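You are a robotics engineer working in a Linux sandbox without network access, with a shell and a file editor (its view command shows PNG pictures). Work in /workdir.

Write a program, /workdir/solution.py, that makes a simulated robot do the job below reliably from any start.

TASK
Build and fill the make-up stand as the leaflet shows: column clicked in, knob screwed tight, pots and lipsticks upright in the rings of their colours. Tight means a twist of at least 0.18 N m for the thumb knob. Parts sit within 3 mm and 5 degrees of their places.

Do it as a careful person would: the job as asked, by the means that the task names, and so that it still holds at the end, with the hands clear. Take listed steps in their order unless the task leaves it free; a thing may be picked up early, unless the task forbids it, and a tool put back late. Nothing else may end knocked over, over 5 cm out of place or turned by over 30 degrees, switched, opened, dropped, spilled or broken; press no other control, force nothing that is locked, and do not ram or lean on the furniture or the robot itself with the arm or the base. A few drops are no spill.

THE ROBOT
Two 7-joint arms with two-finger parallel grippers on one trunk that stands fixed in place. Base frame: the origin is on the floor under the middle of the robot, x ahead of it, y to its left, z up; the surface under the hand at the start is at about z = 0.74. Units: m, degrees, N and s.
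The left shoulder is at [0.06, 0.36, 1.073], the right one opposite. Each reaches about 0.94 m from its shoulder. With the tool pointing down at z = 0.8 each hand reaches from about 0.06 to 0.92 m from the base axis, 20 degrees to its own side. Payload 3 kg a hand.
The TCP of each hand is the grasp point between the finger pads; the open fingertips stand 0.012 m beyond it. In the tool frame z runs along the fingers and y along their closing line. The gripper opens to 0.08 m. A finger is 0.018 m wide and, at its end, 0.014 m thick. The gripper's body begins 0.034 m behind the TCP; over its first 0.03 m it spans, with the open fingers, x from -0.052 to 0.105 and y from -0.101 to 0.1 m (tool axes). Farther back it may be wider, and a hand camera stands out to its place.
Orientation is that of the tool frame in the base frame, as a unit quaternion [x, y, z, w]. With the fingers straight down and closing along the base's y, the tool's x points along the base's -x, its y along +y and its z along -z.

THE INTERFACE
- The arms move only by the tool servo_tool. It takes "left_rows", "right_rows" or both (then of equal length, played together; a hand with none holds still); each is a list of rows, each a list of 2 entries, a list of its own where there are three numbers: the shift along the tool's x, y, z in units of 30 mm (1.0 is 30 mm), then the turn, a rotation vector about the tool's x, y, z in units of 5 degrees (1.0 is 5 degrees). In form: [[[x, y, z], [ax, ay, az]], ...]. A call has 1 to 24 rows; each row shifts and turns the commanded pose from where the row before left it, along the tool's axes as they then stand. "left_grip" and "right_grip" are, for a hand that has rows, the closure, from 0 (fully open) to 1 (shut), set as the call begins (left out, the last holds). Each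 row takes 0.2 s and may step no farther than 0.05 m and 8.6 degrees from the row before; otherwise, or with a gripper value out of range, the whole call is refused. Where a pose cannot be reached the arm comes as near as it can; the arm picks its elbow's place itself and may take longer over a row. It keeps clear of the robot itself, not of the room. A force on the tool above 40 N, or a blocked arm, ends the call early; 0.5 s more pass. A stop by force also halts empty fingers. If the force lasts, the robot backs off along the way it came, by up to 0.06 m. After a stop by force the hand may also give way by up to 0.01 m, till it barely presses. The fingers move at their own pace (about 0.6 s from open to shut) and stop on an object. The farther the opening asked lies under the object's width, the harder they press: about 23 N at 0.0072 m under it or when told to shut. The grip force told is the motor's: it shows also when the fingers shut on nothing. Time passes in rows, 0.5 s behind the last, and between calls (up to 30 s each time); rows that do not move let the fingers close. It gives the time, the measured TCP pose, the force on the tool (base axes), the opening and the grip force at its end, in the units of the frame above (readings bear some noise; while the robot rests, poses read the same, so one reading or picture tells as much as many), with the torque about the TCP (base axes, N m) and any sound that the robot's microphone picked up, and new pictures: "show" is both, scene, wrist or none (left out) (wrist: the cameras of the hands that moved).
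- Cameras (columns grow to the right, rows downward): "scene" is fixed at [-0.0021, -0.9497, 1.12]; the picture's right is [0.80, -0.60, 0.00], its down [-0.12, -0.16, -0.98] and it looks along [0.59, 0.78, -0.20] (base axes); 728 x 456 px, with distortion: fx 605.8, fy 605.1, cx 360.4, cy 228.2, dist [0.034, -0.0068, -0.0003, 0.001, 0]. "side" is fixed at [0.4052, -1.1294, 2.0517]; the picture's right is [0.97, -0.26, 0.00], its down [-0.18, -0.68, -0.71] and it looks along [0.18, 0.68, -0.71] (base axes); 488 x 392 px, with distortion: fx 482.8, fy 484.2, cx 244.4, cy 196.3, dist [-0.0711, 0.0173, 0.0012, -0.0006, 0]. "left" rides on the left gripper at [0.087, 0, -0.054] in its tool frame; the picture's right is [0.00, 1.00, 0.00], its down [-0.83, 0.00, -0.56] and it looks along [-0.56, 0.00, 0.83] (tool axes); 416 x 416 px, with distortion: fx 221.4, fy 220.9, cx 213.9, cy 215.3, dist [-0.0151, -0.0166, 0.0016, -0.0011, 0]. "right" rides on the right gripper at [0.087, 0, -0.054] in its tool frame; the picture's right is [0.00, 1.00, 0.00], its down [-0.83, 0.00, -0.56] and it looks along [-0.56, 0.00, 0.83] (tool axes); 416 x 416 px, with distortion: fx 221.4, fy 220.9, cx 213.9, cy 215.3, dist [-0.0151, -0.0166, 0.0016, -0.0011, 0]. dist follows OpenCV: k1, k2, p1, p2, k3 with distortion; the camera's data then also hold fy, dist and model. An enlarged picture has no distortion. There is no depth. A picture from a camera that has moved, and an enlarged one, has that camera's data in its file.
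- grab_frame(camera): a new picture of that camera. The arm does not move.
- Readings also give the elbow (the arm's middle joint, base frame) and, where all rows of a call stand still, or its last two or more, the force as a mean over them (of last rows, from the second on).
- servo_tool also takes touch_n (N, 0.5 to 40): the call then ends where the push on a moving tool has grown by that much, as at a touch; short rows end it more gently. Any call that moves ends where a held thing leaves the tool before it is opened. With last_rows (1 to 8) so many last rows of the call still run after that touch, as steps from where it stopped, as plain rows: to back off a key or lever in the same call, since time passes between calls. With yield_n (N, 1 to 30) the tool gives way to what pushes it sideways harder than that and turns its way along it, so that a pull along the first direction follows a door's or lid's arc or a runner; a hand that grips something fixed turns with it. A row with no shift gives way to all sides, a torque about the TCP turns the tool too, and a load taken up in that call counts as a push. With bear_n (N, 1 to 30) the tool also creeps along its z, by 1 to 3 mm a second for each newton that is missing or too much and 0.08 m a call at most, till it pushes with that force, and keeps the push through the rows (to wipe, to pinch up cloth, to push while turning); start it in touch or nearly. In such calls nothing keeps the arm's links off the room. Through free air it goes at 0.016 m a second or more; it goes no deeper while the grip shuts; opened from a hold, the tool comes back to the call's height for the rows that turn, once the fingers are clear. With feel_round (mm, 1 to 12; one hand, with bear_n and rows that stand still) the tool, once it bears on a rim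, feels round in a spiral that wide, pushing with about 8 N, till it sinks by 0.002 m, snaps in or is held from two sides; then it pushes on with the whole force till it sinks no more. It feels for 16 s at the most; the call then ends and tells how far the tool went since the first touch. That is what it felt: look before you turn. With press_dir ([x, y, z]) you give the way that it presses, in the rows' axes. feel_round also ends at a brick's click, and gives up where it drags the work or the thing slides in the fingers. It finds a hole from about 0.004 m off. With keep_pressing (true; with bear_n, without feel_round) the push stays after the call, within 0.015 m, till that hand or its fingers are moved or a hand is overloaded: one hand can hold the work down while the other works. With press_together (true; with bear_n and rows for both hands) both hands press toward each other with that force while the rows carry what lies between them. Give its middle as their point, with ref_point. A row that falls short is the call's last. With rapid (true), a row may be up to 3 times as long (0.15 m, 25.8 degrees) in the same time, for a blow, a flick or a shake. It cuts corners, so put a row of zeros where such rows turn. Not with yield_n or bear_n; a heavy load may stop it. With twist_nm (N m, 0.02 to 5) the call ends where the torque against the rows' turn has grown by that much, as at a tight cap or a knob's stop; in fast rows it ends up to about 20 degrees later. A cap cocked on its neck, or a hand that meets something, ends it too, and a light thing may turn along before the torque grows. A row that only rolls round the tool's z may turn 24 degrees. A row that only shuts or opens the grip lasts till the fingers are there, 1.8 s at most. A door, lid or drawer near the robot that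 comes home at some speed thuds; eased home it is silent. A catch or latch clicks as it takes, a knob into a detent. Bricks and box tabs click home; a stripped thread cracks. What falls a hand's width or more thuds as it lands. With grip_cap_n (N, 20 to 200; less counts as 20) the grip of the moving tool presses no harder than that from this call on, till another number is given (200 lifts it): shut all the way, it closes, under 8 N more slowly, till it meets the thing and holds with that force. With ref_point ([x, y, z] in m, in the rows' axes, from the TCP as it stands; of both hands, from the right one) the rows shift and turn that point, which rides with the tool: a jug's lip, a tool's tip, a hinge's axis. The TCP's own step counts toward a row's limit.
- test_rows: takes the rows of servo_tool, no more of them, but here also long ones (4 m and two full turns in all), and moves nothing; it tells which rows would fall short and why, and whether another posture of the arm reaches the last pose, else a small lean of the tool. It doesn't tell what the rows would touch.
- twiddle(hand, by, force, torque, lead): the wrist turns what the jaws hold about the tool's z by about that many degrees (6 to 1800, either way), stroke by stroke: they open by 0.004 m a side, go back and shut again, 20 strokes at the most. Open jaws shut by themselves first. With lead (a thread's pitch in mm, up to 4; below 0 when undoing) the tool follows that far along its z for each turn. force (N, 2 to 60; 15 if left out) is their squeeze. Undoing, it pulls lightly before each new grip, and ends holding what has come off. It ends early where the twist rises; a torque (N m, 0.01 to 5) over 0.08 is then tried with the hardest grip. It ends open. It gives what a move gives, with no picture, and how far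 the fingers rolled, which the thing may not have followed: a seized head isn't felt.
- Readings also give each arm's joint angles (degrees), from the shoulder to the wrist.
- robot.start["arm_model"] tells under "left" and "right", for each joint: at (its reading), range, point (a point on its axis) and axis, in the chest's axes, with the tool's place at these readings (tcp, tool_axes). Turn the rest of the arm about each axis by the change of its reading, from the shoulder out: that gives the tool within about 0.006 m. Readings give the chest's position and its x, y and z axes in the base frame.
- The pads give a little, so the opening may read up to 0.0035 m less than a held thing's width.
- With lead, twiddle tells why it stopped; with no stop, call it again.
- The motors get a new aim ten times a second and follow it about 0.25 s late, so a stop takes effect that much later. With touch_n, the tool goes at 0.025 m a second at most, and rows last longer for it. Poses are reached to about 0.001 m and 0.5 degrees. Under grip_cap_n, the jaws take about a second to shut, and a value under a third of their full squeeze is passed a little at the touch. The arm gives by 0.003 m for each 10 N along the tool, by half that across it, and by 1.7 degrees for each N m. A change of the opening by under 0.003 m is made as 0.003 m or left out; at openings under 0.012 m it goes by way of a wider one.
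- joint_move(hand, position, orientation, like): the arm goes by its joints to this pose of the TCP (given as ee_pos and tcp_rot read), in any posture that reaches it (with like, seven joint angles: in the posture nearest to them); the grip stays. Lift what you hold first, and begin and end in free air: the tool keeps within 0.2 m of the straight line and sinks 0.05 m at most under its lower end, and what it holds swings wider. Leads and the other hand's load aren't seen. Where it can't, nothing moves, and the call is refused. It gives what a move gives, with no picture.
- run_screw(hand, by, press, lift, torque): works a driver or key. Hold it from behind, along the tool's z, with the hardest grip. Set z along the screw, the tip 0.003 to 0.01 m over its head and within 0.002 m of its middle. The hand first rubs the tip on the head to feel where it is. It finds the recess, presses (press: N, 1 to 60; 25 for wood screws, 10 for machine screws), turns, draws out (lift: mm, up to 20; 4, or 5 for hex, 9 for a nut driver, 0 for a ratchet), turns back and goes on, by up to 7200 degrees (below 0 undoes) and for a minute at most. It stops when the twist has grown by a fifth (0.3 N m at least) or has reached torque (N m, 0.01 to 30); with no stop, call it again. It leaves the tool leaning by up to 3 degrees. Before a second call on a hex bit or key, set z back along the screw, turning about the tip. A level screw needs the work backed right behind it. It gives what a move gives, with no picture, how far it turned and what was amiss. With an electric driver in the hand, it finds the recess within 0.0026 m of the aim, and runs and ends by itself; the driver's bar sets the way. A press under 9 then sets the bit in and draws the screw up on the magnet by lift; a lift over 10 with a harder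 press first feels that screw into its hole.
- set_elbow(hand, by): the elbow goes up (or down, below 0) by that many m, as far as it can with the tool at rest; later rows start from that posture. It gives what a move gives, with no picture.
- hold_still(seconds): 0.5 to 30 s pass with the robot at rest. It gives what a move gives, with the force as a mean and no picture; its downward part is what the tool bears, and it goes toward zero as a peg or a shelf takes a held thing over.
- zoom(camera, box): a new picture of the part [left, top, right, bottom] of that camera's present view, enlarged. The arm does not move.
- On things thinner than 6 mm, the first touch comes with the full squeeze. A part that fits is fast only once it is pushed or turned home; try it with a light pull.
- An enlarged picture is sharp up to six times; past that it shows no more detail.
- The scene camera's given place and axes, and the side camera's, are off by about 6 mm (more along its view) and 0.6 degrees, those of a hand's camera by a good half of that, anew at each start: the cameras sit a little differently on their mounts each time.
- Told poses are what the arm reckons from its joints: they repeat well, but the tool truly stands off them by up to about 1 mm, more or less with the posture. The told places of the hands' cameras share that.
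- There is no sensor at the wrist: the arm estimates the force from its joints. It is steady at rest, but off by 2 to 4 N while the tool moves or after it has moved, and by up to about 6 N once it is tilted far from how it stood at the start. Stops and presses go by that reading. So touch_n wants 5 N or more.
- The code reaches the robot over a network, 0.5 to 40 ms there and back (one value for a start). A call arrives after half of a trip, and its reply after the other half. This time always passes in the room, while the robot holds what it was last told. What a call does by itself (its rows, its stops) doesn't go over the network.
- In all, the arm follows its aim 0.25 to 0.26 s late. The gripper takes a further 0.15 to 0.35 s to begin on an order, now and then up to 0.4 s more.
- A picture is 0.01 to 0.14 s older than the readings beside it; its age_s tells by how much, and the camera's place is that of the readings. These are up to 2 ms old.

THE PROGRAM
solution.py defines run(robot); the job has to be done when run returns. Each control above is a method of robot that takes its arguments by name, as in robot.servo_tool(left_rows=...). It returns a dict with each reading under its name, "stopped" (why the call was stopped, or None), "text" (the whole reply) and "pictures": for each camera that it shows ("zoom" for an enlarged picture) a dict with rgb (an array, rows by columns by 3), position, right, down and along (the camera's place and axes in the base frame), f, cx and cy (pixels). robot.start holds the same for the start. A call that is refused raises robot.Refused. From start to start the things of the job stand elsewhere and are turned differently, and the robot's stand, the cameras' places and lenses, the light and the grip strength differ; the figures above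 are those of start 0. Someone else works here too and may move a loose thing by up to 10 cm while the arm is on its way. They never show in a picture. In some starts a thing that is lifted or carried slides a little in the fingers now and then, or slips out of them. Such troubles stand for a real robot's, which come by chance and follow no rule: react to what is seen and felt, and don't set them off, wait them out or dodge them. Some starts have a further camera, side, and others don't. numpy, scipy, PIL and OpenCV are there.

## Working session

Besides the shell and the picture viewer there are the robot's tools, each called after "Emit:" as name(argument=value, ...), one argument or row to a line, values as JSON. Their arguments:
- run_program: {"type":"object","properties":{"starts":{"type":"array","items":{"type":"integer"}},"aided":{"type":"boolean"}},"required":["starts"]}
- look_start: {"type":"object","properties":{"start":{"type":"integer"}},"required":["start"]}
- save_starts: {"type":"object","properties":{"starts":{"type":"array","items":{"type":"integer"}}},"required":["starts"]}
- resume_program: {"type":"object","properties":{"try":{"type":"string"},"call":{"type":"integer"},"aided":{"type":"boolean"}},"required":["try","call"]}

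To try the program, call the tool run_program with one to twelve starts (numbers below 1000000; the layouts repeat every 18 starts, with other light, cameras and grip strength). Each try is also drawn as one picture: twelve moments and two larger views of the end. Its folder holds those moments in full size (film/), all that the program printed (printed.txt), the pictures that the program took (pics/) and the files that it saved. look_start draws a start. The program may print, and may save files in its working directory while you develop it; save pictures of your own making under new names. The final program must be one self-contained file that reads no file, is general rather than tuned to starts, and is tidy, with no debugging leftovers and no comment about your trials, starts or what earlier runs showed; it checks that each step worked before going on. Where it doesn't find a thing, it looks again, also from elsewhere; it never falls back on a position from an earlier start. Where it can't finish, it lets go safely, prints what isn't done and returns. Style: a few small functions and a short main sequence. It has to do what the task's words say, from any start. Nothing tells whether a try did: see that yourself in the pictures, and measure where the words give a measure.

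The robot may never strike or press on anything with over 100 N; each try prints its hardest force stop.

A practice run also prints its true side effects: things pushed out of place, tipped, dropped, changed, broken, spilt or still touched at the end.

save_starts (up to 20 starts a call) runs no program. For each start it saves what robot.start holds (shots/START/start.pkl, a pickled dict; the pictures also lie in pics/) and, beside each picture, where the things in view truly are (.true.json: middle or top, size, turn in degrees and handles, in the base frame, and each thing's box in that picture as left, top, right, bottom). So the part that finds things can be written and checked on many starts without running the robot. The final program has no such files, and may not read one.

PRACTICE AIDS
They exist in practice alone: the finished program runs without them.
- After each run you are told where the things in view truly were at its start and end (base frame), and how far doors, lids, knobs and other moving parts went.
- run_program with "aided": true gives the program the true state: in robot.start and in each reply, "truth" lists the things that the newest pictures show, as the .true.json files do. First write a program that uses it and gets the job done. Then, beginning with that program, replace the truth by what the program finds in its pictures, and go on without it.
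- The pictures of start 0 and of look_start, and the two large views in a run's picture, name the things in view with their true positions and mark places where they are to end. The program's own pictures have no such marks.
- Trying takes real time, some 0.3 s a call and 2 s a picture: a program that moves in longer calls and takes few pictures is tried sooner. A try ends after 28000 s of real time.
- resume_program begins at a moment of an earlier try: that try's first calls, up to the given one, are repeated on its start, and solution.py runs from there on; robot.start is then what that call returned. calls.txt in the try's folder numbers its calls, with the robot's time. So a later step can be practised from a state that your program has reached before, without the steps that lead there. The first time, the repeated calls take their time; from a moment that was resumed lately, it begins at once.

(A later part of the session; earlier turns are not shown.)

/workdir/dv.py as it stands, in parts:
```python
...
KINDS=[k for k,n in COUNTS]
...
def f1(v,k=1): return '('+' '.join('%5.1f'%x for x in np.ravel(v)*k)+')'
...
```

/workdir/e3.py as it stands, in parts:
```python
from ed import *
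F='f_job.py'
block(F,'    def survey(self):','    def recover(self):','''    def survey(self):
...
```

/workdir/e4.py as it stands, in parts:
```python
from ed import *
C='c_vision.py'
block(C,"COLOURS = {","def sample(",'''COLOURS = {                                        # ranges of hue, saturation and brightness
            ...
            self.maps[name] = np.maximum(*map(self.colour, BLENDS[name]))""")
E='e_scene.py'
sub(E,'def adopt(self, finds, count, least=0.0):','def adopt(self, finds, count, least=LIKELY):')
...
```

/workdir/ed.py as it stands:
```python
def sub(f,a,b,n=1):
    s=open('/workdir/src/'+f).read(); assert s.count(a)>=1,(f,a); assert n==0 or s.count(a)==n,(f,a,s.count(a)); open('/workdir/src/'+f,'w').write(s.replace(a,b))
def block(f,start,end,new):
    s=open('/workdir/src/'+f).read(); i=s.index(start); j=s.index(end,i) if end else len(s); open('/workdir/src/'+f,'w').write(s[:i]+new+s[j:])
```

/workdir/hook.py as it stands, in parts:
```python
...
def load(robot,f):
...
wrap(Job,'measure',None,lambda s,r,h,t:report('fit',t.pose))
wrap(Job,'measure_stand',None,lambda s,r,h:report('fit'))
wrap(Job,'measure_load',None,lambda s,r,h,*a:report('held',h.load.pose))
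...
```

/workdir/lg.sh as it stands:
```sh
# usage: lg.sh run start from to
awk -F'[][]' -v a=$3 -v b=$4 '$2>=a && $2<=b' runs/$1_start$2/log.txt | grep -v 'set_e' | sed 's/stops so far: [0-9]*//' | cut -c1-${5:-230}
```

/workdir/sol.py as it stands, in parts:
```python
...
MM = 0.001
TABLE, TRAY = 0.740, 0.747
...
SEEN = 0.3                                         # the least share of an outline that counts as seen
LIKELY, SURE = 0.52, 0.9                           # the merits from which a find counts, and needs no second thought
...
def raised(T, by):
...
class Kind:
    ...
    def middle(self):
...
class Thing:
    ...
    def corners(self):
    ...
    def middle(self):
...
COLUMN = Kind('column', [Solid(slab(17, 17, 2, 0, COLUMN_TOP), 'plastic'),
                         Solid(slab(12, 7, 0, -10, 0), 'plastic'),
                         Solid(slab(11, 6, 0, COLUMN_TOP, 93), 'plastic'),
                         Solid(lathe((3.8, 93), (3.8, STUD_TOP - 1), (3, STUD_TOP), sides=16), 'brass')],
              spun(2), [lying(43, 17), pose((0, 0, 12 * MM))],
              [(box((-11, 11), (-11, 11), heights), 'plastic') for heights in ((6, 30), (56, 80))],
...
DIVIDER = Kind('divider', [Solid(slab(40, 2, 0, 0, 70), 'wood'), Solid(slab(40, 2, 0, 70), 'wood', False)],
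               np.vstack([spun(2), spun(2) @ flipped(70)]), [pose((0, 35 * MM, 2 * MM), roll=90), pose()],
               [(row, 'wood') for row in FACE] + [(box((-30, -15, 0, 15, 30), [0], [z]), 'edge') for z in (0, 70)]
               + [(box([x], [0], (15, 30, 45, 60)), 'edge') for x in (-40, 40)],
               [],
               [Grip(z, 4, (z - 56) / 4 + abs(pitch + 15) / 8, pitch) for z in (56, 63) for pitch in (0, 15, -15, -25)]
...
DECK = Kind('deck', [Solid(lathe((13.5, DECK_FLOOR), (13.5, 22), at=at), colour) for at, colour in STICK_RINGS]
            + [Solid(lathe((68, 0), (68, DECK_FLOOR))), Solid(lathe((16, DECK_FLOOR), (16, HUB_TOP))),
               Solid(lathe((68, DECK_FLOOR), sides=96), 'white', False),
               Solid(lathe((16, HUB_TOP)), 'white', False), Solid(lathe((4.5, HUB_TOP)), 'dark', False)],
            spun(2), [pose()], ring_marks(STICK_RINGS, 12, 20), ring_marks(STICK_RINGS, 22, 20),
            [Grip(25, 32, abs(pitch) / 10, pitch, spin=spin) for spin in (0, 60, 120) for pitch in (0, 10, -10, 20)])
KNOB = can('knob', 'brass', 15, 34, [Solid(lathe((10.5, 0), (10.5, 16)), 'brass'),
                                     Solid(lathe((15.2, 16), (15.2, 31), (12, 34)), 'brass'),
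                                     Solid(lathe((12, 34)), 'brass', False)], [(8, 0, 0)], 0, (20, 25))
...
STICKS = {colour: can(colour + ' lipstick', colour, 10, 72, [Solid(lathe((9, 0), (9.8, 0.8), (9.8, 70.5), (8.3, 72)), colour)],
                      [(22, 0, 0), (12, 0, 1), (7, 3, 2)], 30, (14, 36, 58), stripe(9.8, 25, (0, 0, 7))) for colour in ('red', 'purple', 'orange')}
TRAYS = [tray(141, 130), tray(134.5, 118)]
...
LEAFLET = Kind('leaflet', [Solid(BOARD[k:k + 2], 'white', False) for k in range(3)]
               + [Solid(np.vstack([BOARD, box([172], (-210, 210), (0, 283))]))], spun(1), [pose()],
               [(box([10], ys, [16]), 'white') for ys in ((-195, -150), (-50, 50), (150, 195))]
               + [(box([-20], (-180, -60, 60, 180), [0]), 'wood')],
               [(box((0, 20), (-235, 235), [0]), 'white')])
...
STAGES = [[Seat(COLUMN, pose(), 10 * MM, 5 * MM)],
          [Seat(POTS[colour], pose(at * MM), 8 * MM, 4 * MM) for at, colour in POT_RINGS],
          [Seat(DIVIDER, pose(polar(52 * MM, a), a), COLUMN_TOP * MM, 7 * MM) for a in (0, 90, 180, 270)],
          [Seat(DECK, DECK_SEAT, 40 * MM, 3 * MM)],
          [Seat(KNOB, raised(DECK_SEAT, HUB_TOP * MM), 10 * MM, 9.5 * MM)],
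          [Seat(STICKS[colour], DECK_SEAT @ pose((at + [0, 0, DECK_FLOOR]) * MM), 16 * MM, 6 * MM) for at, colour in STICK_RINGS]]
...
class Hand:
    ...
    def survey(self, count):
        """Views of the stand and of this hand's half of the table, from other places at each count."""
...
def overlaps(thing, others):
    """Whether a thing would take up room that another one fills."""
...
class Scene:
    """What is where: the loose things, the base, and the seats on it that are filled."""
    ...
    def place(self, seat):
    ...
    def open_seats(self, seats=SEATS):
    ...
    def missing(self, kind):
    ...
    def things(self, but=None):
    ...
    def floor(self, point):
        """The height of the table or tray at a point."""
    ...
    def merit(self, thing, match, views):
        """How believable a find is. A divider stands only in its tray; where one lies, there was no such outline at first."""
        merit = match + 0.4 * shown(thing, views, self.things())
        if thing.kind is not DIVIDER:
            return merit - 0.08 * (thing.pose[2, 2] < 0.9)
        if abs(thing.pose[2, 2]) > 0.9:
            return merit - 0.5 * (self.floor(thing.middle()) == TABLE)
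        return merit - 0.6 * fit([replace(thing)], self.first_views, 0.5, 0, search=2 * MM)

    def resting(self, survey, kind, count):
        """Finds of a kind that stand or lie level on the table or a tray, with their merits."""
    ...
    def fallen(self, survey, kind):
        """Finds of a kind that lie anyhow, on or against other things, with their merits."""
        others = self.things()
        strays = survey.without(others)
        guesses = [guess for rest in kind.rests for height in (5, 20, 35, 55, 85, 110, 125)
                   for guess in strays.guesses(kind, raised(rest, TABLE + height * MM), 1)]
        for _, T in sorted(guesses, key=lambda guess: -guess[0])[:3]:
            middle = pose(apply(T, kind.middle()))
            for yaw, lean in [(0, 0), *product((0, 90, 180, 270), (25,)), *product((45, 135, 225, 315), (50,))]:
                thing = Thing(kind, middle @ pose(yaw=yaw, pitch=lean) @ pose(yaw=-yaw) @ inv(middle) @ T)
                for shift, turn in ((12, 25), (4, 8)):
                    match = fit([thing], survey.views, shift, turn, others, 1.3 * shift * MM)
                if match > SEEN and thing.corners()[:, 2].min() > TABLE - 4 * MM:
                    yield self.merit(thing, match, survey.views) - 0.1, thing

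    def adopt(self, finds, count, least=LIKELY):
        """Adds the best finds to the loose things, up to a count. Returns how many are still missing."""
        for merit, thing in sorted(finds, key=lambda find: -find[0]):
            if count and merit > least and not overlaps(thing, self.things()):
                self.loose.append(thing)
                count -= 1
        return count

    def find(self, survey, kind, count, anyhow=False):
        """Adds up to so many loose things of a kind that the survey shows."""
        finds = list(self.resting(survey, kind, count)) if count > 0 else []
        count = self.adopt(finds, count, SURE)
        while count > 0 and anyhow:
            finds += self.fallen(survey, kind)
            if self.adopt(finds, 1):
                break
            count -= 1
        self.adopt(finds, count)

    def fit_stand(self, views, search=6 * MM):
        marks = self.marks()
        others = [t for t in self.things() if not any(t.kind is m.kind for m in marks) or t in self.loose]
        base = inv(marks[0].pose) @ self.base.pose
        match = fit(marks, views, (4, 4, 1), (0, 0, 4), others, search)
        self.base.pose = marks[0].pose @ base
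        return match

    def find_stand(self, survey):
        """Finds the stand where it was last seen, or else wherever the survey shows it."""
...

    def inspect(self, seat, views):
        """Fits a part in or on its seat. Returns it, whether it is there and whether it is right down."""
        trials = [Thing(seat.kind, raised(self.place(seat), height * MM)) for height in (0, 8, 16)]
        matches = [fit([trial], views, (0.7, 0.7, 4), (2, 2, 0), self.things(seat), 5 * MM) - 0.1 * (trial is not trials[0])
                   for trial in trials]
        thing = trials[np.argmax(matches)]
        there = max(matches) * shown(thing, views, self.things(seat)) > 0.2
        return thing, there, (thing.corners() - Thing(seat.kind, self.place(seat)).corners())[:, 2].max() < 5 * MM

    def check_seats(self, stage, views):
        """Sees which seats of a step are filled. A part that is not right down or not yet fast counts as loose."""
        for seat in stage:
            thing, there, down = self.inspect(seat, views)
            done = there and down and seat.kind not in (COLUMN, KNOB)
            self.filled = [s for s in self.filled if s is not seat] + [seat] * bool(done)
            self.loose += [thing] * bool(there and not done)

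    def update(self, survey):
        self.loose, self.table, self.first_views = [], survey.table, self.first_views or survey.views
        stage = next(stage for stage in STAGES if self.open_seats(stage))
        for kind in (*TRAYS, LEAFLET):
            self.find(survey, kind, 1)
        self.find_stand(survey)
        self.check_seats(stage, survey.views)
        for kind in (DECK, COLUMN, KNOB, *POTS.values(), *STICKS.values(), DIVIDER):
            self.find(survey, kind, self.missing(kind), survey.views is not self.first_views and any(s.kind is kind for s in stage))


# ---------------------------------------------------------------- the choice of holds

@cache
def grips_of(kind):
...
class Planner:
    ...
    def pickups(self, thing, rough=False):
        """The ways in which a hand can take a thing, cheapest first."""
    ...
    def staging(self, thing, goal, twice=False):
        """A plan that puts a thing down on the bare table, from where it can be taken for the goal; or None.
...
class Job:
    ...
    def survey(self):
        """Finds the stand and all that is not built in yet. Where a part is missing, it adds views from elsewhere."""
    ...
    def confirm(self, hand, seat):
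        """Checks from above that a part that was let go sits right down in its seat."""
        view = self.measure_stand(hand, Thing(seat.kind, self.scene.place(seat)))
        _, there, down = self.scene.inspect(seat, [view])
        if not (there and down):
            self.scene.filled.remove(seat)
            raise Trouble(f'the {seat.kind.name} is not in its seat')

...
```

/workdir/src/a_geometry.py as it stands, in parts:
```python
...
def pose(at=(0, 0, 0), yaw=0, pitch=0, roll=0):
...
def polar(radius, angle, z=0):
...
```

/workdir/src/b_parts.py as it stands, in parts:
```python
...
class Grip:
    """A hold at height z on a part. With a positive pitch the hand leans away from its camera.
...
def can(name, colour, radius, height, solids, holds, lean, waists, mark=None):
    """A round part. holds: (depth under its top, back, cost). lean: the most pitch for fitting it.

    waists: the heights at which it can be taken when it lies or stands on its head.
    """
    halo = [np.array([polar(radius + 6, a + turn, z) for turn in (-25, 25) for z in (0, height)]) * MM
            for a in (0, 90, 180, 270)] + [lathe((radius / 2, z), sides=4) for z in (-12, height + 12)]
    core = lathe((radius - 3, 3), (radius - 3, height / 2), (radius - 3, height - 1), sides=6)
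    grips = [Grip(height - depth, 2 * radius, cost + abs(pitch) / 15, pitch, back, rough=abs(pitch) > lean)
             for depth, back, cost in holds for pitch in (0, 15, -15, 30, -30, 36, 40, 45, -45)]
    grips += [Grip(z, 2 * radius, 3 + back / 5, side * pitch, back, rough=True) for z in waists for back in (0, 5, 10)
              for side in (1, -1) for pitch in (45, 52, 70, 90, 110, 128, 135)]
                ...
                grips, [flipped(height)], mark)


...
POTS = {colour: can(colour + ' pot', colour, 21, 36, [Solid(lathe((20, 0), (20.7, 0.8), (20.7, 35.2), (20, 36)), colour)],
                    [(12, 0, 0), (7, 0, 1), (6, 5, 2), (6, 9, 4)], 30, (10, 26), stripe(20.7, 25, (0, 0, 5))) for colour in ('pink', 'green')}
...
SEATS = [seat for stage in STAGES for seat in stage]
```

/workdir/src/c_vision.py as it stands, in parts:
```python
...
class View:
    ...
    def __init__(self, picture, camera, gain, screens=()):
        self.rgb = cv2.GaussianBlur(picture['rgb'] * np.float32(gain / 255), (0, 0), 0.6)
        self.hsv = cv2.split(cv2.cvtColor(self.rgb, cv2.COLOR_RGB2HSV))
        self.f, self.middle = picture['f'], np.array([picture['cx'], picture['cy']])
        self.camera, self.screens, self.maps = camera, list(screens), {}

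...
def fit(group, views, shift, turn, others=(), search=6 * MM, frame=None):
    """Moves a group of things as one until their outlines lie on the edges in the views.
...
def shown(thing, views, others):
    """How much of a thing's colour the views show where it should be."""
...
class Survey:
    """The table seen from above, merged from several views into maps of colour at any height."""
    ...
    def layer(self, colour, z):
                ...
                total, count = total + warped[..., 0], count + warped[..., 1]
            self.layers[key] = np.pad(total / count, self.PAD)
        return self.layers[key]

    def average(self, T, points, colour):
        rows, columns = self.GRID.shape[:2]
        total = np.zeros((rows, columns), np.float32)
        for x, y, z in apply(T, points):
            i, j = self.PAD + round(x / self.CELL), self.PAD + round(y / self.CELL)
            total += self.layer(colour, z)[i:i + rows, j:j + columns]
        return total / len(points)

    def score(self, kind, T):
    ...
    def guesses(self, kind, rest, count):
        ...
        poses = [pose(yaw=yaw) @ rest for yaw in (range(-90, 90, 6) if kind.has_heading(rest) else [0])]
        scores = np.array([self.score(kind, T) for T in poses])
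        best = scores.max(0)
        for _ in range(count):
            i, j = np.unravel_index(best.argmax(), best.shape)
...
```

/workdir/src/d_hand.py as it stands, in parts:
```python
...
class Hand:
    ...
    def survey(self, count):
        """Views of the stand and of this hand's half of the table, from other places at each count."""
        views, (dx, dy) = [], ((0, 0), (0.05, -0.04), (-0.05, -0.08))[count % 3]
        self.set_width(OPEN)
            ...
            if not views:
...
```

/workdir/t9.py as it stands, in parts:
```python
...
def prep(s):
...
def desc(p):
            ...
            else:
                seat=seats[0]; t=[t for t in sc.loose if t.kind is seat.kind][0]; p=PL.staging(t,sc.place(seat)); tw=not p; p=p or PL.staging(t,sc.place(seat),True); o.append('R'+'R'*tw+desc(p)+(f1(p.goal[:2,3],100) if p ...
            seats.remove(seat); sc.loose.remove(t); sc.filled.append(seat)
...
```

```bash
cd /workdir && python3 - <<'EOF'
from ed import *
sub('d_hand.py',"((0, 0), (0.05, -0.04), (-0.05, -0.08))","((0, 0), (-0.04, -0.04), (0.02, -0.08))")
EOF
./build.sh; sed -i 's/t=\[t for t in sc.loose if t.kind is seat.kind\]\[0\];/t=([t for t in sc.loose if t.kind is seat.kind] or [None])[0]\n                if not t: seats.remove(seat); sc.filled.append(seat); continue\n               /' t9.py; time sh all4.sh t9.py
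```

```text
0 5s ( 64.6   1.6) 57 l12.6/t42 | r7.8/t30 | l3.3/t15 | l0.0/t0 | l0.0/t0 | r1.7/t15
1 9s ( 64.6   2.0) 57 RR-(921.6 295.8) | Rr20.6/t36( 70.0 -42.0) | l2.9/t15 | l0.0/t0 | l0.0/t0 | r1.8/t15
2 5s ( 64.6   1.6) 57 l0.0/t44 | r14.3/t30 | l3.3/t15 | l1.1/t10 | l0.0/t0 | r1.7/t15
3 9s ( 64.8   1.6) 57 RR-(928.7 364.0) | Rr16.4/t40( 72.0 -42.0) | l3.7/t15 | l0.0/t0 | l0.0/t0 | r3.5/t30
4 8s ( 64.8   6.4) 57 Rl13.9/t35s35( 77.3  15.8) | r9.9/t30 | l2.2/t15 | l0.0/t0 | l0.0/t0 | r3.0/t0
5 5s ( 64.6   0.0) 57 l4.7/t45 | r4.5/t0 | l3.7/t0 | l0.0/t0 | l0.0/t0 | r1.7/t15
6 6s ( 64.6   0.0) 57 RR-(974.4 265.7) | r4.0/t0 | r3.2/t25 | l0.0/t0 | l0.0/t0 | r1.7/t15
7 7s ( 64.6   0.0) 57 Rl16.0/t25s35( 72.0  14.5) | r4.0/t0 | l3.7/t0 | l0.1/t0 | l0.0/t0 | r1.7/t15
8 3s ( 64.8   0.0) 57 l2.3/t45 | r12.9/t30 | l3.7/t0 | l0.0/t0 | l0.0/t0 | r1.7/t15
9 8s ( 64.6   6.4) 57 RR-(924.3 460.6) | l6.3/t30 | l2.2/t15 | l0.0/t0 | l0.5/t0 | r1.7/t15
10 10s ( 64.8   0.0) 57 Rl21.6/t20s35( 77.3   5.8) | Rr20.3/t40( 78.0 -48.0) | l3.7/t0 | l0.0/t0 | l0.0/t0 | r1.8/t15
11 11s ( 64.8   6.6) 57 Rl4.6/t0( 82.0  27.5) | Rr15.4/t40( 64.0  26.0) | l2.3/t15 | l1.1/t10 | l0.0/t0 | l1.7/t15
12 12s ( 64.8   0.0) 57 Rl27.6/t20s15( 79.3  -1.8) | Rr15.7/t40( 64.0 -58.0) | l3.7/t0 | l0.0/t0 | l0.0/t0 | r1.8/t15
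13 9s ( 64.6   1.6) 57 RR-(907.1 382.1) | Rr12.9/t40( 68.0 -42.0) | l3.3/t15 | l0.0/t0 | l0.0/t0 | r2.4/t30
14 5s ( 64.6  11.6) 57 l0.1/t45 | l8.9/t30 | l2.4/t15 | l1.1/t10 | l0.0/t0 | r6.5/t30
15 7s ( 64.6   1.4) 57 l0.0/t48 | Rr17.4/t40( 64.0  20.0) | l3.5/t15 | l0.0/t0 | l0.0/t0 | r3.1/t30
16 9s ( 64.6   0.0) 57 Rl4.8/t0( 82.0  19.5) | r4.0/t0 | l3.7/t0 | l0.0/t0 | l2.5/t0 | r2.4/t30
17 9s ( 64.8   1.6) 57 Rl8.4/t25s25( 84.0  21.5) | Rr14.2/t40( 64.0 -42.0) | l3.7/t15 | l0.0/t0 | l0.0/t0 | r2.6/t15
real	1m18.953s
user	2m14.407s
sys	0m0.960s
```

```bash
cd /workdir && for s in 148 161; do echo == $s; grep -n "TROUBLE\|NUDGE\|GRASP" runs/023_start$s/log.txt | cut -c1-170 | sed -n 1,16p; ls runs/023_start$s | grep -v "fit_\|views\|state" | head; done; python3 - <<'EOF'
from dv import *
import glob
for s in (148,161):
    F=sorted(glob.glob(f'runs/023_start{s}/state_*'))
    for f in (F[0],F[-1]):
        st=pickle.load(open(f,'rb')); print(s,f[-7:],[(KINDS[k].name,f1(T[:3,3],1000),'%.3f %.3f'%(norm(T[:2,3]-[.06,.36]),norm(T[:2,3]-[.06,-.36]))) for k,T in st['loose'] if 'pot' in KINDS[k].name or 'leaf' in KINDS[k].name])
EOF
```

```text
== 148
2:[23] GRASP base left cost 0.0 tilt 0 dir -14 cam 19 reach 0.591 at (723.4 250.5 781.0)
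6:[36] GRASP column left cost 15.1 tilt 35 dir 33 cam 33 reach 0.695 at (904.7 393.8 766.9)
12:[72] GRASP column left cost 3.6 tilt 40 dir -100 cam -100 reach 0.685 at (788.2 244.0 759.4)
25:[99] GRASP pink pot right cost 3.9 tilt 0 dir 167 cam -120 reach 0.688 at (779.7 -86.4 776.1)
37:[126] GRASP green pot right cost 3.9 tilt 0 dir -70 cam -90 reach 0.689 at (805.1 -159.5 776.0)
46:[149] GRASP pink pot right cost 5.3 tilt 0 dir -137 cam -135 reach 0.700 at (832.6 -236.6 776.0)
57:[174] GRASP green pot right cost 10.4 tilt 30 dir 15 cam -165 reach 0.715 at (924.6 -220.8 774.4)
60:[181] TROUBLE the fingers missed the green pot elbow y 0.439
66:[208] NUDGE green pot
67:[208] TROUBLE the green pot is out of reach elbow y 0.439
73:[230] NUDGE green pot
74:[230] TROUBLE the green pot is out of reach elbow y 0.439
80:[252] NUDGE green pot
81:[252] TROUBLE the green pot is out of reach elbow y 0.439
87:[274] NUDGE green pot
88:[274] TROUBLE the green pot is out of reach elbow y 0.439
calls.txt
film
film.png
log.txt
pics
printed.txt
solution.py
== 161
2:[23] GRASP base left cost 0.0 tilt 0 dir -33 cam 83 reach 0.535 at (611.4 83.9 781.0)
6:[35] GRASP column left cost 9.3 tilt 25 dir -64 cam 116 reach 0.701 at (868.9 228.9 767.9)
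12:[70] GRASP column left cost 2.9 tilt 40 dir 19 cam 19 reach 0.634 at (785.1 186.7 759.5)
24:[97] GRASP pink pot right cost 3.9 tilt 0 dir 178 cam -60 reach 0.672 at (779.7 -135.7 776.1)
33:[121] GRASP pink pot right cost 4.0 tilt 30 dir -30 cam 150 reach 0.691 at (894.2 -305.2 774.4)
43:[145] GRASP green pot right cost 4.6 tilt 0 dir -36 cam -150 reach 0.698 at (824.3 -203.1 776.0)
52:[168] GRASP green pot right cost 14.3 tilt 40 dir 15 cam 15 reach 0.713 at (893.6 -62.7 773.9)
55:[174] TROUBLE something is in the way to the green pot elbow y 0.400
62:[202] NUDGE green pot
63:[202] TROUBLE the green pot is out of reach elbow y 0.400
70:[225] NUDGE green pot
71:[225] TROUBLE the green pot is out of reach elbow y 0.428
78:[248] NUDGE green pot
79:[248] TROUBLE the green pot is out of reach elbow y 0.436
86:[271] NUDGE green pot
87:[271] TROUBLE the green pot is out of reach elbow y 0.436
calls.txt
film
film.png
log.txt
pics
printed.txt
solution.py
148 023.pkl [('leaflet', '(976.8  39.7 740.1)', '0.971 1.000'), ('pink pot', '(779.3 -85.6 747.0)', '0.846 0.770'), ('pink pot', '(832.9 -236.2 747.0)', '0.976 0.783'), ('green pot', '(805.4 -159.0 747.0)', '0.908 0.772'), ('green pot', '(926.9 -219.2 740.0)', '1.043 0.878')]
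148 622.pkl [('leaflet', '(977.1  39.3 740.1)', '0.972 1.000'), ('green pot', '(1025.7 -209.8 740.0)', '1.121 0.977')]
161 023.pkl [('leaflet', '(1000.0  33.0 740.1)', '0.995 1.019'), ('pink pot', '(779.8 -136.0 747.1)', '0.874 0.754'), ('pink pot', '(896.4 -306.9 740.0)', '1.070 0.838'), ('green pot', '(896.6 -62.3 740.0)', '0.937 0.888'), ('green pot', '(824.4 -203.8 747.0)', '0.950 0.780')]
161 620.pkl [('leaflet', '(1001.0  33.4 740.1)', '0.996 1.020'), ('green pot', '(931.2 -114.7 740.0)', '0.992 0.905')]
```

```bash
cd /workdir && python3 - <<'EOF'
from ed import *
sub('b_parts.py',"""    grips += [Grip(z, 2 * radius, 3 + back / 5,""","""    grips += [Grip(height - 7, 2 * radius, 12, side * pitch, x=side * (13 + radius / 4), rough=True)
              for side in (1, -1) for pitch in (40, 46)]
    grips += [Grip(z, 2 * radius, 3 + back / 5,""")
EOF
./build.sh; cp full.py solution.py; rm -rf src_026; cp -r src src_026; python3 - <<'EOF'
from t9 import *
sc,H,PL=prep(17); sc.filled=[SEATS[0]]; t=max([t for t in sc.loose if t.kind is POTS['green']],key=lambda t:t.pose[0,3]); print(t.pose[:3,3])
for r in (.895,.9,.905,.91):
    t.pose=pose(np.array([.06,-.36,.74])+polar(r,8)); P=PL.pickups(t,True); print(r,[(desc(p),p.grip.cost) for p in P[:2]])
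EOF
```

```text
[ 0.9  -0.06  0.74]
0.895 [('r14.3/t45', 5.0), ('r14.7/t40', 6.666666666666666)]
0.9 [('r19.9/t40', 12)]
0.905 [('r22.1/t40', 12)]
0.91 []
```

Emit:
run_program(
  starts=[162,163,165,166,168,169,170,171,175,177],
)

```text
start 162: the simulator could not run this start; take another

start 163: the simulator could not run this start; take another

start 165: the program crashed; ended at 424 s after 186 calls; force stops 0; side effects: none; picture: runs/026_start165/film.png
truly, at the start (base frame, m): stand base middle [0.712, 0.107, 0.759], turned 54.0 degrees; pink balm pot middle [0.748, -0.116, 0.765], turned -146.0 degrees; green balm pot middle [0.922, -0.143, 0.758], turned 77.0 degrees; pink balm pot middle [0.832, -0.285, 0.765], turned -74.0 degrees; green balm pot middle [0.811, -0.21, 0.765], turned -144.0 degrees; bamboo divider middle [0.632, 0.487, 0.782], turned -2.0 degrees; bamboo divider middle [0.63, 0.429, 0.782], turned -2.0 degrees; bamboo divider middle [0.629, 0.371, 0.782], turned -2.0 degrees; bamboo divider middle [0.627, 0.313, 0.782], turned -2.0 degrees; upper deck middle [0.767, 0.443, 0.762], turned -92.0 degrees; red-cased lipstick middle [0.585, -0.192, 0.776], turned 51.0 degrees; purple-cased lipstick middle [0.59, -0.144, 0.776], turned 165.0 degrees; orange-cased lipstick middle [0.705, -0.28, 0.783], turned -90.0 degrees; red-cased lipstick middle [0.58, -0.246, 0.776], turned -159.0 degrees; purple-cased lipstick middle [0.897, -0.289, 0.776], turned 87.0 degrees; orange-cased lipstick middle [0.77, -0.296, 0.783], turned 121.0 degrees
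truly, at the end (base frame, m): stand base middle [0.649, 0.017, 0.759], turned 58.0 degrees; pink balm pot middle [0.748, -0.116, 0.765], turned -146.0 degrees; green balm pot middle [0.922, -0.143, 0.758], turned 77.0 degrees; pink balm pot middle [0.832, -0.285, 0.765], turned -74.0 degrees; green balm pot middle [0.595, 0.005, 0.776], turned -71.0 degrees; bamboo divider middle [0.629, 0.491, 0.782], turned -3.0 degrees; bamboo divider middle [0.627, 0.433, 0.782], turned -3.0 degrees; bamboo divider middle [0.624, 0.375, 0.782], turned -3.0 degrees; bamboo divider middle [0.621, 0.317, 0.782], turned -3.0 degrees; upper deck middle [0.763, 0.443, 0.762], turned -93.0 degrees; red-cased lipstick middle [0.585, -0.192, 0.776], turned 51.0 degrees; purple-cased lipstick middle [0.59, -0.144, 0.776], turned 165.0 degrees; orange-cased lipstick middle [0.705, -0.28, 0.783], turned -90.0 degrees; red-cased lipstick middle [0.58, -0.246, 0.776], turned -159.0 degrees; purple-cased lipstick middle [0.897, -0.289, 0.776], turned 87.0 degrees; orange-cased lipstick middle [0.77, -0.296, 0.783], turned 121.0 degrees
Traceback (most recent call last):
  File "solution.py", line 4, in run
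    sol.run(hook.Spy(robot))
    ~~~~~~~^^^^^^^^^^^^^^^^^
  File "/workdir/sol.py", line 1387, in run
    job.fill(stage)
    ~~~~~~~~^^^^^^^
  File "/workdir/sol.py", line 1376, in fill
    self.confirm(plan.hand, seat)
    ~~~~~~~~~~~~^^^^^^^^^^^^^^^^^
  File "/workdir/sol.py", line 1352, in confirm
    view = self.measure_stand(hand, Thing(seat.kind, self.scene.place(seat)))
  File "/workdir/hook.py", line 54, in g
    if after: after(s,r,*a,**k)
              ~~~~~^^^^^^^^^^^^
TypeError: <lambda>() takes 3 positional arguments but 4 were given

start 166: the simulator could not run this start; take another

start 168: the program crashed; ended at 293 s after 136 calls; force stops 0; side effects: none; picture: runs/026_start168/film.png
truly, at the start (base frame, m): stand base middle [0.707, 0.004, 0.759], turned 133.0 degrees; pink balm pot middle [0.82, -0.254, 0.765], turned 101.0 degrees; green balm pot middle [0.911, -0.285, 0.758], turned -93.0 degrees; pink balm pot middle [0.832, -0.385, 0.765], turned -74.0 degrees; green balm pot middle [0.741, -0.331, 0.765], turned -124.0 degrees; bamboo divider middle [0.64, 0.41, 0.782], turned -1.0 degrees; bamboo divider middle [0.639, 0.352, 0.782], turned -1.0 degrees; bamboo divider middle [0.638, 0.294, 0.782], turned -1.0 degrees; bamboo divider middle [0.637, 0.236, 0.782], turned -1.0 degrees; upper deck middle [0.775, 0.369, 0.762], turned -91.0 degrees; red-cased lipstick middle [0.589, -0.234, 0.776], turned -171.0 degrees; purple-cased lipstick middle [0.684, -0.281, 0.783], turned -105.0 degrees; orange-cased lipstick middle [0.57, -0.326, 0.776], turned -24.0 degrees; red-cased lipstick middle [0.587, -0.377, 0.776], turned -14.0 degrees; purple-cased lipstick middle [0.705, -0.24, 0.783], turned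 -90.0 degrees; orange-cased lipstick middle [0.725, -0.392, 0.783], turned 41.0 degrees
truly, at the end (base frame, m): stand base middle [0.646, -0.001, 0.759], turned 146.0 degrees; pink balm pot middle [0.82, -0.254, 0.765], turned 101.0 degrees; green balm pot middle [0.911, -0.285, 0.758], turned -93.0 degrees; pink balm pot middle [0.832, -0.385, 0.765], turned -74.0 degrees; green balm pot middle [0.636, 0.054, 0.776], turned -157.0 degrees; bamboo divider middle [0.64, 0.41, 0.782], turned -1.0 degrees; bamboo divider middle [0.639, 0.352, 0.782], turned -1.0 degrees; bamboo divider middle [0.638, 0.294, 0.782], turned -1.0 degrees; bamboo divider middle [0.633, 0.237, 0.782], turned -1.0 degrees; upper deck middle [0.775, 0.369, 0.762], turned -91.0 degrees; red-cased lipstick middle [0.589, -0.234, 0.776], turned -171.0 degrees; purple-cased lipstick middle [0.684, -0.281, 0.783], turned -105.0 degrees; orange-cased lipstick middle [0.57, -0.326, 0.776], turned -24.0 degrees; red-cased lipstick middle [0.587, -0.377, 0.776], turned -14.0 degrees; purple-cased lipstick middle [0.705, -0.24, 0.783], turned -90.0 degrees; orange-cased lipstick middle [0.725, -0.392, 0.783], turned 41.0 degrees
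Traceback (most recent call last):
  File "solution.py", line 4, in run
    sol.run(hook.Spy(robot))
    ~~~~~~~^^^^^^^^^^^^^^^^^
  File "/workdir/sol.py", line 1387, in run
    job.fill(stage)
    ~~~~~~~~^^^^^^^
  File "/workdir/sol.py", line 1376, in fill
    self.confirm(plan.hand, seat)
    ~~~~~~~~~~~~^^^^^^^^^^^^^^^^^
  File "/workdir/sol.py", line 1352, in confirm
    view = self.measure_stand(hand, Thing(seat.kind, self.scene.place(seat)))
  File "/workdir/hook.py", line 54, in g
    if after: after(s,r,*a,**k)
              ~~~~~^^^^^^^^^^^^
TypeError: <lambda>() takes 3 positional arguments but 4 were given

start 169: the simulator could not run this start; take another

start 170: the simulator could not run this start; take another

start 171: the simulator could not run this start; take another

start 175: the simulator could not run this start; take another

start 177: the program crashed; ended at 387 s after 169 calls; force stops 0; side effects: none; picture: runs/026_start177/film.png
truly, at the start (base frame, m): stand base middle [0.785, 0.071, 0.759], turned 45.0 degrees; pink balm pot middle [0.749, -0.116, 0.765], turned 36.0 degrees; green balm pot middle [0.927, -0.151, 0.758], turned 103.0 degrees; pink balm pot middle [0.832, -0.285, 0.765], turned -74.0 degrees; green balm pot middle [0.777, -0.218, 0.765], turned -12.0 degrees; bamboo divider middle [0.698, 0.512, 0.782], turned -18.0 degrees; bamboo divider middle [0.68, 0.457, 0.782], turned -18.0 degrees; bamboo divider middle [0.662, 0.402, 0.782], turned -18.0 degrees; bamboo divider middle [0.644, 0.347, 0.782], turned -18.0 degrees; upper deck middle [0.824, 0.427, 0.762], turned -83.0 degrees; red-cased lipstick middle [0.711, -0.255, 0.783], turned 10.0 degrees; purple-cased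 lipstick middle [0.582, -0.278, 0.776], turned -65.0 degrees; orange-cased lipstick middle [0.748, -0.314, 0.783], turned -133.0 degrees; red-cased lipstick middle [0.922, -0.305, 0.776], turned 15.0 degrees; purple-cased lipstick middle [0.654, -0.167, 0.783], turned 131.0 degrees; orange-cased lipstick middle [0.581, -0.228, 0.776], turned 157.0 degrees
truly, at the end (base frame, m): stand base middle [0.647, 0.015, 0.759], turned 57.0 degrees; pink balm pot middle [0.658, -0.041, 0.776], turned 121.0 degrees; green balm pot middle [0.927, -0.151, 0.758], turned 103.0 degrees; pink balm pot middle [0.832, -0.285, 0.765], turned -74.0 degrees; green balm pot middle [0.777, -0.218, 0.765], turned -12.0 degrees; bamboo divider middle [0.698, 0.512, 0.782], turned -18.0 degrees; bamboo divider middle [0.68, 0.457, 0.782], turned -18.0 degrees; bamboo divider middle [0.662, 0.402, 0.782], turned -18.0 degrees; bamboo divider middle [0.644, 0.347, 0.782], turned -18.0 degrees; upper deck middle [0.824, 0.427, 0.762], turned -83.0 degrees; red-cased lipstick middle [0.711, -0.255, 0.783], turned 10.0 degrees; purple-cased lipstick middle [0.582, -0.278, 0.776], turned -65.0 degrees; orange-cased lipstick middle [0.748, -0.314, 0.783], turned -133.0 degrees; red-cased lipstick middle [0.922, -0.305, 0.776], turned 15.0 degrees; purple-cased lipstick middle [0.654, -0.167, 0.783], turned 131.0 degrees; orange-cased lipstick middle [0.581, -0.228, 0.776], turned 157.0 degrees
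Looking again: the column is not where it was.
Looking again: the fingers missed the pink pot.
Traceback (most recent call last):
  File "solution.py", line 4, in run
    sol.run(hook.Spy(robot))
    ~~~~~~~^^^^^^^^^^^^^^^^^
  File "/workdir/sol.py", line 1387, in run
    job.fill(stage)
    ~~~~~~~~^^^^^^^
  File "/workdir/sol.py", line 1376, in fill
    self.confirm(plan.hand, seat)
    ~~~~~~~~~~~~^^^^^^^^^^^^^^^^^
  File "/workdir/sol.py", line 1352, in confirm
    view = self.measure_stand(hand, Thing(seat.kind, self.scene.place(seat)))
  File "/workdir/hook.py", line 54, in g
    if after: after(s,r,*a,**k)
              ~~~~~^^^^^^^^^^^^
TypeError: <lambda>() takes 3 positional arguments but 4 were given
```

```bash
cd /workdir && sed -i "s/wrap(Job,'measure_stand',None,lambda s,r,h:report('fit'))/wrap(Job,'measure_stand',None,lambda s,r,h,*a:report('fit'))/" hook.py && ls runs | grep 026; sh lg.sh 026 165 20 170 170; echo; python3 tr.py 026 4
```

```text
026_start162
026_start163
026_start165
026_start166
026_start168
026_start169
026_start170
026_start171
026_start175
026_start177
[23] survey seat column m0.00 True (-0.9 2.1 2.0)
[23] SURVEY 20 loose 0 filled; down: [('column', '(935.0 305.9 757.0)')]
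[23] GRASP base left cost 0.0 tilt 0 dir -24 cam 164 reach 0.630 at (684.1 15.9 780.8)
[26] fit base m0.86 (0.4 0.1 0.0) (-0.0 0.0 -0.1) at (709.9 106.4 758.8) 
[29] lower 0.2 (0.1 -0.0) Fz 1
[35] fit base m0.84 (0.2 -1.0 0.2) (-0.0 0.0 0.5) at (647.6 16.6 758.8) 
[35] NUDGE column
[39] fit column m0.55 (-1.1 0.3 -0.1) (0.0 0.0 1.2) at (927.6 363.9 757.0) 
[41] lower -0.4 (1.2 0.4) Fz 7
[46]    joint l posit=[0.8995, 0.3509, 0.9943] like=[7.5, 48.5, 0.0, 78.2, -46.2, 22.3, -152.8] orien=[0.940038542370372, -0.006000246015130034, 0.3410139818598903, -0.00
[66] survey seat column m0.00 True (-2.0 7.7 -1.7)
[66] SURVEY 20 loose 0 filled; down: [('column', '(901.7 306.8 757.0)')]
[66] NUDGE column
[69]    joint l posit=[0.4504, 0.4601, 1.0798] like=[-12.5, -28.0, 0.0, 143.5, -11.4, 63.0, -5.1] orien=[0.001999992000048, 0.9999960000239999, 0.0, 0.001999992000048] (4
[72] fit column m0.59 (-1.5 -0.1 -0.1) (0.0 0.0 1.6) at (900.8 364.7 757.0) 
[74] lower -1.4 (0.4 0.4) Fz 6
[94]    joint r posit=[0.681, -0.0906, 1.0495] like=[27.3, 25.2, 0.0, 88.8, -10.0, 67.8, 29.3] orien=[0.0, 0.9999975000093749, -0.00199999500001875, 0.000999997500009375]
[99] survey seat column m0.00 True (-3.4 -2.4 -2.7)
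[99] SURVEY 20 loose 0 filled; down: [('column', '(873.3 307.0 757.0)')]
[99] GRASP column left cost 12.8 tilt 25 dir 54 cam 54 reach 0.696 at (870.6 317.9 767.9)
[103] fit column m0.52 (-1.6 0.1 0.0) (-0.0 0.0 1.6) at (873.0 365.1 757.0) 
[106] lower -0.2 (0.0 -0.1) Fz 1
[111] lower -0.5 (0.7 0.3) Fz 0
[135] survey seat column m0.00 True (-5.2 8.0 -1.6)
[135] SURVEY 20 loose 0 filled; down: [('column', '(849.0 155.0 757.1)')]
[135] GRASP column left cost 2.0 tilt 45 dir 19 cam 19 reach 0.667 at (828.1 147.7 759.2)
[139] fit column m0.63 (0.8 1.6 0.1) (0.0 -0.0 0.4) at (904.6 175.7 757.2) 
[142] lower -0.8 (0.1 0.0) Fz -1
[145] held column m0.67 (1.1 0.0 -1.1) (0.0 0.3 0.0)  
[147] fit base m0.78 (1.1 0.5 -1.6) (-0.0 0.0 -0.0) at (649.0 17.0 757.3) 
[151] held column m0.68 (0.1 0.1 -0.2) (0.1 -0.1 -0.0)  
[152] fit base m0.81 (0.6 0.3 0.4) (-0.0 0.0 -0.0) at (649.6 17.3 757.8) 
[156] lower 0.2 (0.3 0.3) Fz 2
[157] lower -0.1 (0.2 0.2) Fz 0
[158]    servo l touch=26 (649.4 18.3 836.7) F (-0.1 -1.3 2.5) w34.0 touch heard: snap
[158] lower -1.3 (-0.4 0.1) Fz 2
[161] GRASP green pot right cost 3.9 tilt 0 dir 144 cam -90 reach 0.682 at (810.0 -213.0 776.0)
[163]    joint l posit=[0.6491, 0.0183, 1.0227] like=[28.3, 37.4, 0.0, 85.8, 24.0, 72.1, -108.0] orien=[0.8092112317008092, 0.44611645159278235, -0.33508746924569976, 0.1
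[168] fit pot m0.65 (1.1 2.8 0.2) (-0.0 0.0 0.0) at (811.0 -210.2 747.2) 

== 162 L0 grasps 3 feel 0 Looking again: the fingers missed the base.
   [23] base right tilt 0 at (678.1 63.2 781.1) -> [31] the fingers missed the base elbow y 0.390
         [23] SURVEY 20 loose 0 filled; down: []
         [23] GRASP base right cost 0.0 tilt 0 dir -12 cam -62 reach 0.667 at (678.1 63.2 781.1)
         [27] fit base m0.91 (0.3 -0.7 -0.3) (0.0 0.0 -0.5) at (761.7 106.0 758.8) 
         [30] lower 0.5 (-0.2 -0.1) Fz 1
== 163 L1 grasps 1 feel 0 
== 165 L3 grasps 4 feel 0 TypeError: <lambda>() takes 3 positional arguments but 4 were given
== 166 L4 grasps 2 feel 0 
== 168 L6 grasps 3 feel 0 TypeError: <lambda>() takes 3 positional arguments but 4 were given
== 169 L7 grasps 3 feel 0 
== 170 L8 grasps 0 feel 0 
== 171 L9 grasps 1 feel 0 
== 175 L13 grasps 1 feel 0 
== 177 L15 grasps 6 feel 0 TypeError: <lambda>() takes 3 positional arguments but 4 were given
   [23] column left tilt 47 at (782.5 68.9 843.8) -> [26] the column is not where it was elbow y 0.385
         [23] survey seat column m1.00 False (5.5 -1.7 5.3)
         [23] SURVEY 20 loose 0 filled; down: []
         [23] GRASP column left cost 0.0 tilt 47 dir 42 cam -131 reach 0.657 at (782.5 68.9 843.8)
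         [26] failed column m0.20 (2.2 12.1 0.0) (-10.4 4.2 159.4) at (791.5 80.7 764.0) #17 (m0 0.07)
   [110] pink pot right tilt 0 at (748.6 -117.0 776.0) -> [119] the fingers missed the pink pot elbow y 0.385
         [110] GRASP pink pot right cost 3.9 tilt 0 dir 63 cam 180 reach 0.648 at (748.6 -117.0 776.0)
         [113]    joint r posit=[0.6444, 0.0132, 1.0164] like=[34.099999999999994, 26.7, 0.0, 118.9, 0.5, 6.5, -32.4] orien=[-0.4389580815047289, 0.8259211282981915, 0.16498424475
         [115] fit pot m0.90 (-0.4 0.5 0.2) (-0.0 0.0 -0.0) at (748.2 -116.4 747.2) 
         [118] lower -1.1 (-0.5 0.2) Fz 1
```

```bash
cd /workdir && for s in 162 163 166 169 170 171 175; do echo "== $s: $(ls runs/026_start$s | grep -v 'fit_\|state\|views' | tr '\n' ' ')"; tail -n 2 runs/026_start$s/log.txt | cut -c1-150; tail -n 2 runs/026_start$s/calls.txt 2>/dev/null | cut -c1-200; cat runs/026_start$s/printed.txt | tail -n 3| cut -c1-200; done; free -m; df -h /workdir | tail -1; du -sh runs
```

```text
== 162: log.txt pics printed.txt solution.py 
[72] fit base m0.82 (-0.8 2.2 -0.8) (0.0 0.0 0.7) at (647.4 18.8 758.6) 
[72] GRASP column left cost 10.0 tilt 42 dir 5 cam -175 reach 0.709 at (860.4 345.4 840.7)
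Looking again: the fingers missed the base.
== 163: log.txt pics printed.txt solution.py 
[66]    joint r posit=[0.6213, -0.05, 1.0489] like=[31.4, 18.3, 0.0, 98.7, -7.3, 64.4, 33.6] orien=[0.0, 0.9999990000015, -0.0009999990000015002, -0.0
[71] survey seat column m0.00 True (-4.1 1.3 -0.6)
== 166: log.txt pics printed.txt solution.py 
[58]    joint l posit=[0.6219, 0.0695, 1.0506] like=[24.8, 17.0, 0.0, 100.5, 7.8, 64.4, 22.5] orien=[-0.0019999860001469983, 0.9999930000734992, -0.00
[73] survey seat column m0.00 False (-5.6 -5.7 3.4)
== 169: log.txt pics printed.txt solution.py 
[52] lower 0.8 (-0.8 0.1) Fz 1
[76] survey seat column m0.00 False (6.6 1.3 4.4)
== 170: log.txt pics printed.txt solution.py 
[40]    joint r posit=[0.6198, -0.0506, 1.05] like=[31.2, 17.9, 0.0, 99.1, -7.0, 64.3, 33.4] orien=[0.0, 1.0, 0.0, 0.0] (619.7 -50.8 1050.3) F (0.4 1.
[45] survey seat column m0.00 False (3.3 3.0 4.4)
== 171: log.txt pics printed.txt solution.py 
[43] lower -0.1 (0.7 -0.0) Fz 3
[66] survey seat column m0.00 True (-0.6 -0.2 -3.8)
== 175: log.txt pics printed.txt solution.py 
[43] lower 0.3 (-0.2 -0.4) Fz 3
[66] survey seat column m0.00 True (3.9 -3.9 -0.6)
               total        used        free      shared  buff/cache   available
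Mem:            3984         371        2966          13         881        3613
Swap:              0           0           0
/dev/vda        252G   15G   67G  19% /
13G	runs
```

```bash
cd /workdir && cat > t34.py <<'EOF'
from dv import *
import resource,glob
m=lambda:resource.getrusage(resource.RUSAGE_SELF).ru_maxrss//1024
print('start',m())
V0=pickle.load(open('runs/026_start165/views_023.pkl','rb')); V=pickle.load(open('runs/026_start165/views_066.pkl','rb')); print('views',m(),V[0].rgb.shape)
sc=Scene(); t0=time.time(); sc.update(Survey(V0)); print('first',m(),'%.0fs'%(time.time()-t0)); t0=time.time()
sc.update(Survey(V)); print('second',m(),'%.0fs'%(time.time()-t0)); t0=time.time()
S=Survey(V); list(sc.fallen(S,COLUMN)); print('fallen',m(),'%.0fs'%(time.time()-t0)); t0=time.time()
H=[Hand(FakeRobot,h,sc) for h in('left','right')]; P=Planner(sc,H); t=[t for t in sc.loose if t.kind is COLUMN][0]
P.staging(t,sc.place(SEATS[0]),True); print('plan',m(),'%.0fs'%(time.time()-t0))
EOF
python3 t34.py; dmesg 2>/dev/null | tail -3
```

```text
start 90
views 145 (416, 416, 3)
first 472 25s
second 571 28s
fallen 571 8s
plan 571 1s
```

```bash
cd /workdir && cat > e5.py <<'EOF'
from ed import *
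C='c_vision.py'
sub(C,"            self.layers[key] = np.pad(total / count, self.PAD)","            self.layers[key] = np.pad(np.uint8(255 * total / count), self.PAD)")
sub(C,"        total = np.zeros((rows, columns), np.float32)\n","        total = np.zeros((rows, columns), np.uint16)\n")
sub(C,"        return total / len(points)\n","        return total * np.float32(1 / 255 / len(points))\n")
sub(C,"""        scores = np.array([self.score(kind, T) for T in poses])
        best = scores.max(0)
""","""        scores = np.array([np.uint8(250 * self.score(kind, T)) for T in poses])
        best = cv2.GaussianBlur(scores.max(0) / 250, (3, 3), 0.4)
        self.layers.clear()
""")
sub(C,"""        self.hsv = cv2.split(cv2.cvtColor(self.rgb, cv2.COLOR_RGB2HSV))
""","""        self.hsv = cv2.split(cv2.cvtColor(self.rgb, cv2.COLOR_RGB2HSV))
""")
E='e_scene.py'
block(E,"    def adopt(self","    def fit_stand(",'''    def adopt(self, finds, count, least=LIKELY):
        """Adds the best finds to the loose things, up to a count. Returns how many are still missing."""
        for merit, thing in sorted(finds, key=lambda find: -find[0]):
            if count and merit > least and not overlaps(thing, self.loose):
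                self.loose.append(thing)
                count -= 1
        return count

    def find(self, survey, kind, count, anyhow=False, finds=()):
        """Adds up to so many loose things of a kind, from those that the survey shows and the finds given."""
        finds = [*finds, *self.resting(survey, kind, count)] if count > 0 else []
        count = self.adopt(finds, count, SURE)
        while count > 0 and anyhow:
            finds += self.fallen(survey, kind)
            if self.adopt(finds, 1):
                break
            count -= 1
        self.adopt(finds, count)
        for view in survey.views + self.first_views:
            view.maps.clear()

''')
sub(E,"if match > SEEN and thing.corners()[:, 2].min() > TABLE - 4 * MM:","if match > SEEN and thing.corners()[:, 2].min() > TABLE - 4 * MM and not overlaps(thing, others):")
block(E,"    def inspect(self","\n\n# -----",'''    def inspect(self, seat, views):
        """Fits a part in or on its seat. Returns it, its match (0 if it isn't there) and whether it is right down."""
        trials = [Thing(seat.kind, raised(self.place(seat), height * MM)) for height in (0, 8, 16)]
        matches = [fit([trial], views, (0.7, 0.7, 4), (2, 2, 0), self.things(seat), 5 * MM) - 0.1 * (trial is not trials[0])
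                   for trial in trials]
        thing, match = trials[np.argmax(matches)], max(matches)
        there = match * shown(thing, views, self.things(seat)) > 0.2
        height = (thing.corners() - Thing(seat.kind, self.place(seat)).corners())[:, 2].max()
        return thing, match * there, there and height < 5 * MM

    def check_seats(self, stage, views):
        """Sees which seats of a step are filled. Yields as finds the parts that are not right down or not yet fast."""
        for seat in stage:
            thing, match, down = self.inspect(seat, views)
            self.filled = [s for s in self.filled if s is not seat]
            if down and seat.kind not in (COLUMN, KNOB):
                self.filled.append(seat)
            elif match:
                yield self.merit(thing, match, views), thing

    def update(self, survey):
        self.loose, self.table, self.first_views = [], survey.table, self.first_views or survey.views
        stage = next(stage for stage in STAGES if self.open_seats(stage))
        for kind in (*TRAYS, LEAFLET):
            self.find(survey, kind, 1)
        self.find_stand(survey)
        finds = list(self.check_seats(stage, survey.views))
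        for kind in (DECK, COLUMN, KNOB, *POTS.values(), *STICKS.values(), DIVIDER):
            anyhow = survey.views is not self.first_views and any(seat.kind is kind for seat in stage)
            self.find(survey, kind, self.missing(kind), anyhow, [find for find in finds if find[1].kind is kind])
''')
sub(E,"""        if abs(thing.pose[2, 2]) > 0.9:
            return merit - 0.5 * (self.floor(thing.middle()) == TABLE)""","""        if abs(thing.pose[2, 2]) > 0.9:
            return merit - 0.5 * (thing.pose[2, 3] < (TABLE + TRAY) / 2)""")
sub(E,"A divider stands only in its tray; where one lies, there was no such outline at first.","A divider can't stand on the bare table, or lie where such an outline was at first.")
sub('f_job.py',"""        _, there, down = self.scene.inspect(seat, [view])
        if not (there and down):""","""        if not self.scene.inspect(seat, [view])[2]:""")
EOF
python3 e5.py; ./build.sh; python3 t34.py; grep -n "def merit" -A 12 sol.py
```

```text
start 90
views 144 (416, 416, 3)
first 226 26s
second 248 29s
fallen 248 8s
plan 248 1s
932:    def merit(self, thing, match, views):
933-        """How believable a find is. A divider can't stand on the bare table, or lie where such an outline was at first."""
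934-        merit = match + 0.4 * shown(thing, views, self.things())
935-        if thing.kind is not DIVIDER:
936-            return merit - 0.08 * (thing.pose[2, 2] < 0.9)
937-        if abs(thing.pose[2, 2]) > 0.9:
938-            return merit - 0.5 * (thing.pose[2, 3] < (TABLE + TRAY) / 2)
939-        return merit - 0.6 * fit([replace(thing)], self.first_views, 0.5, 0, search=2 * MM)
940-
941-    def resting(self, survey, kind, count):
942-        """Finds of a kind that stand or lie level on the table or a tray, with their merits."""
943-        for rest in kind.rests:
944-            for score, T in survey.guesses(kind, raised(rest, (TABLE + TRAY) / 2), 4 * count + 2):
```

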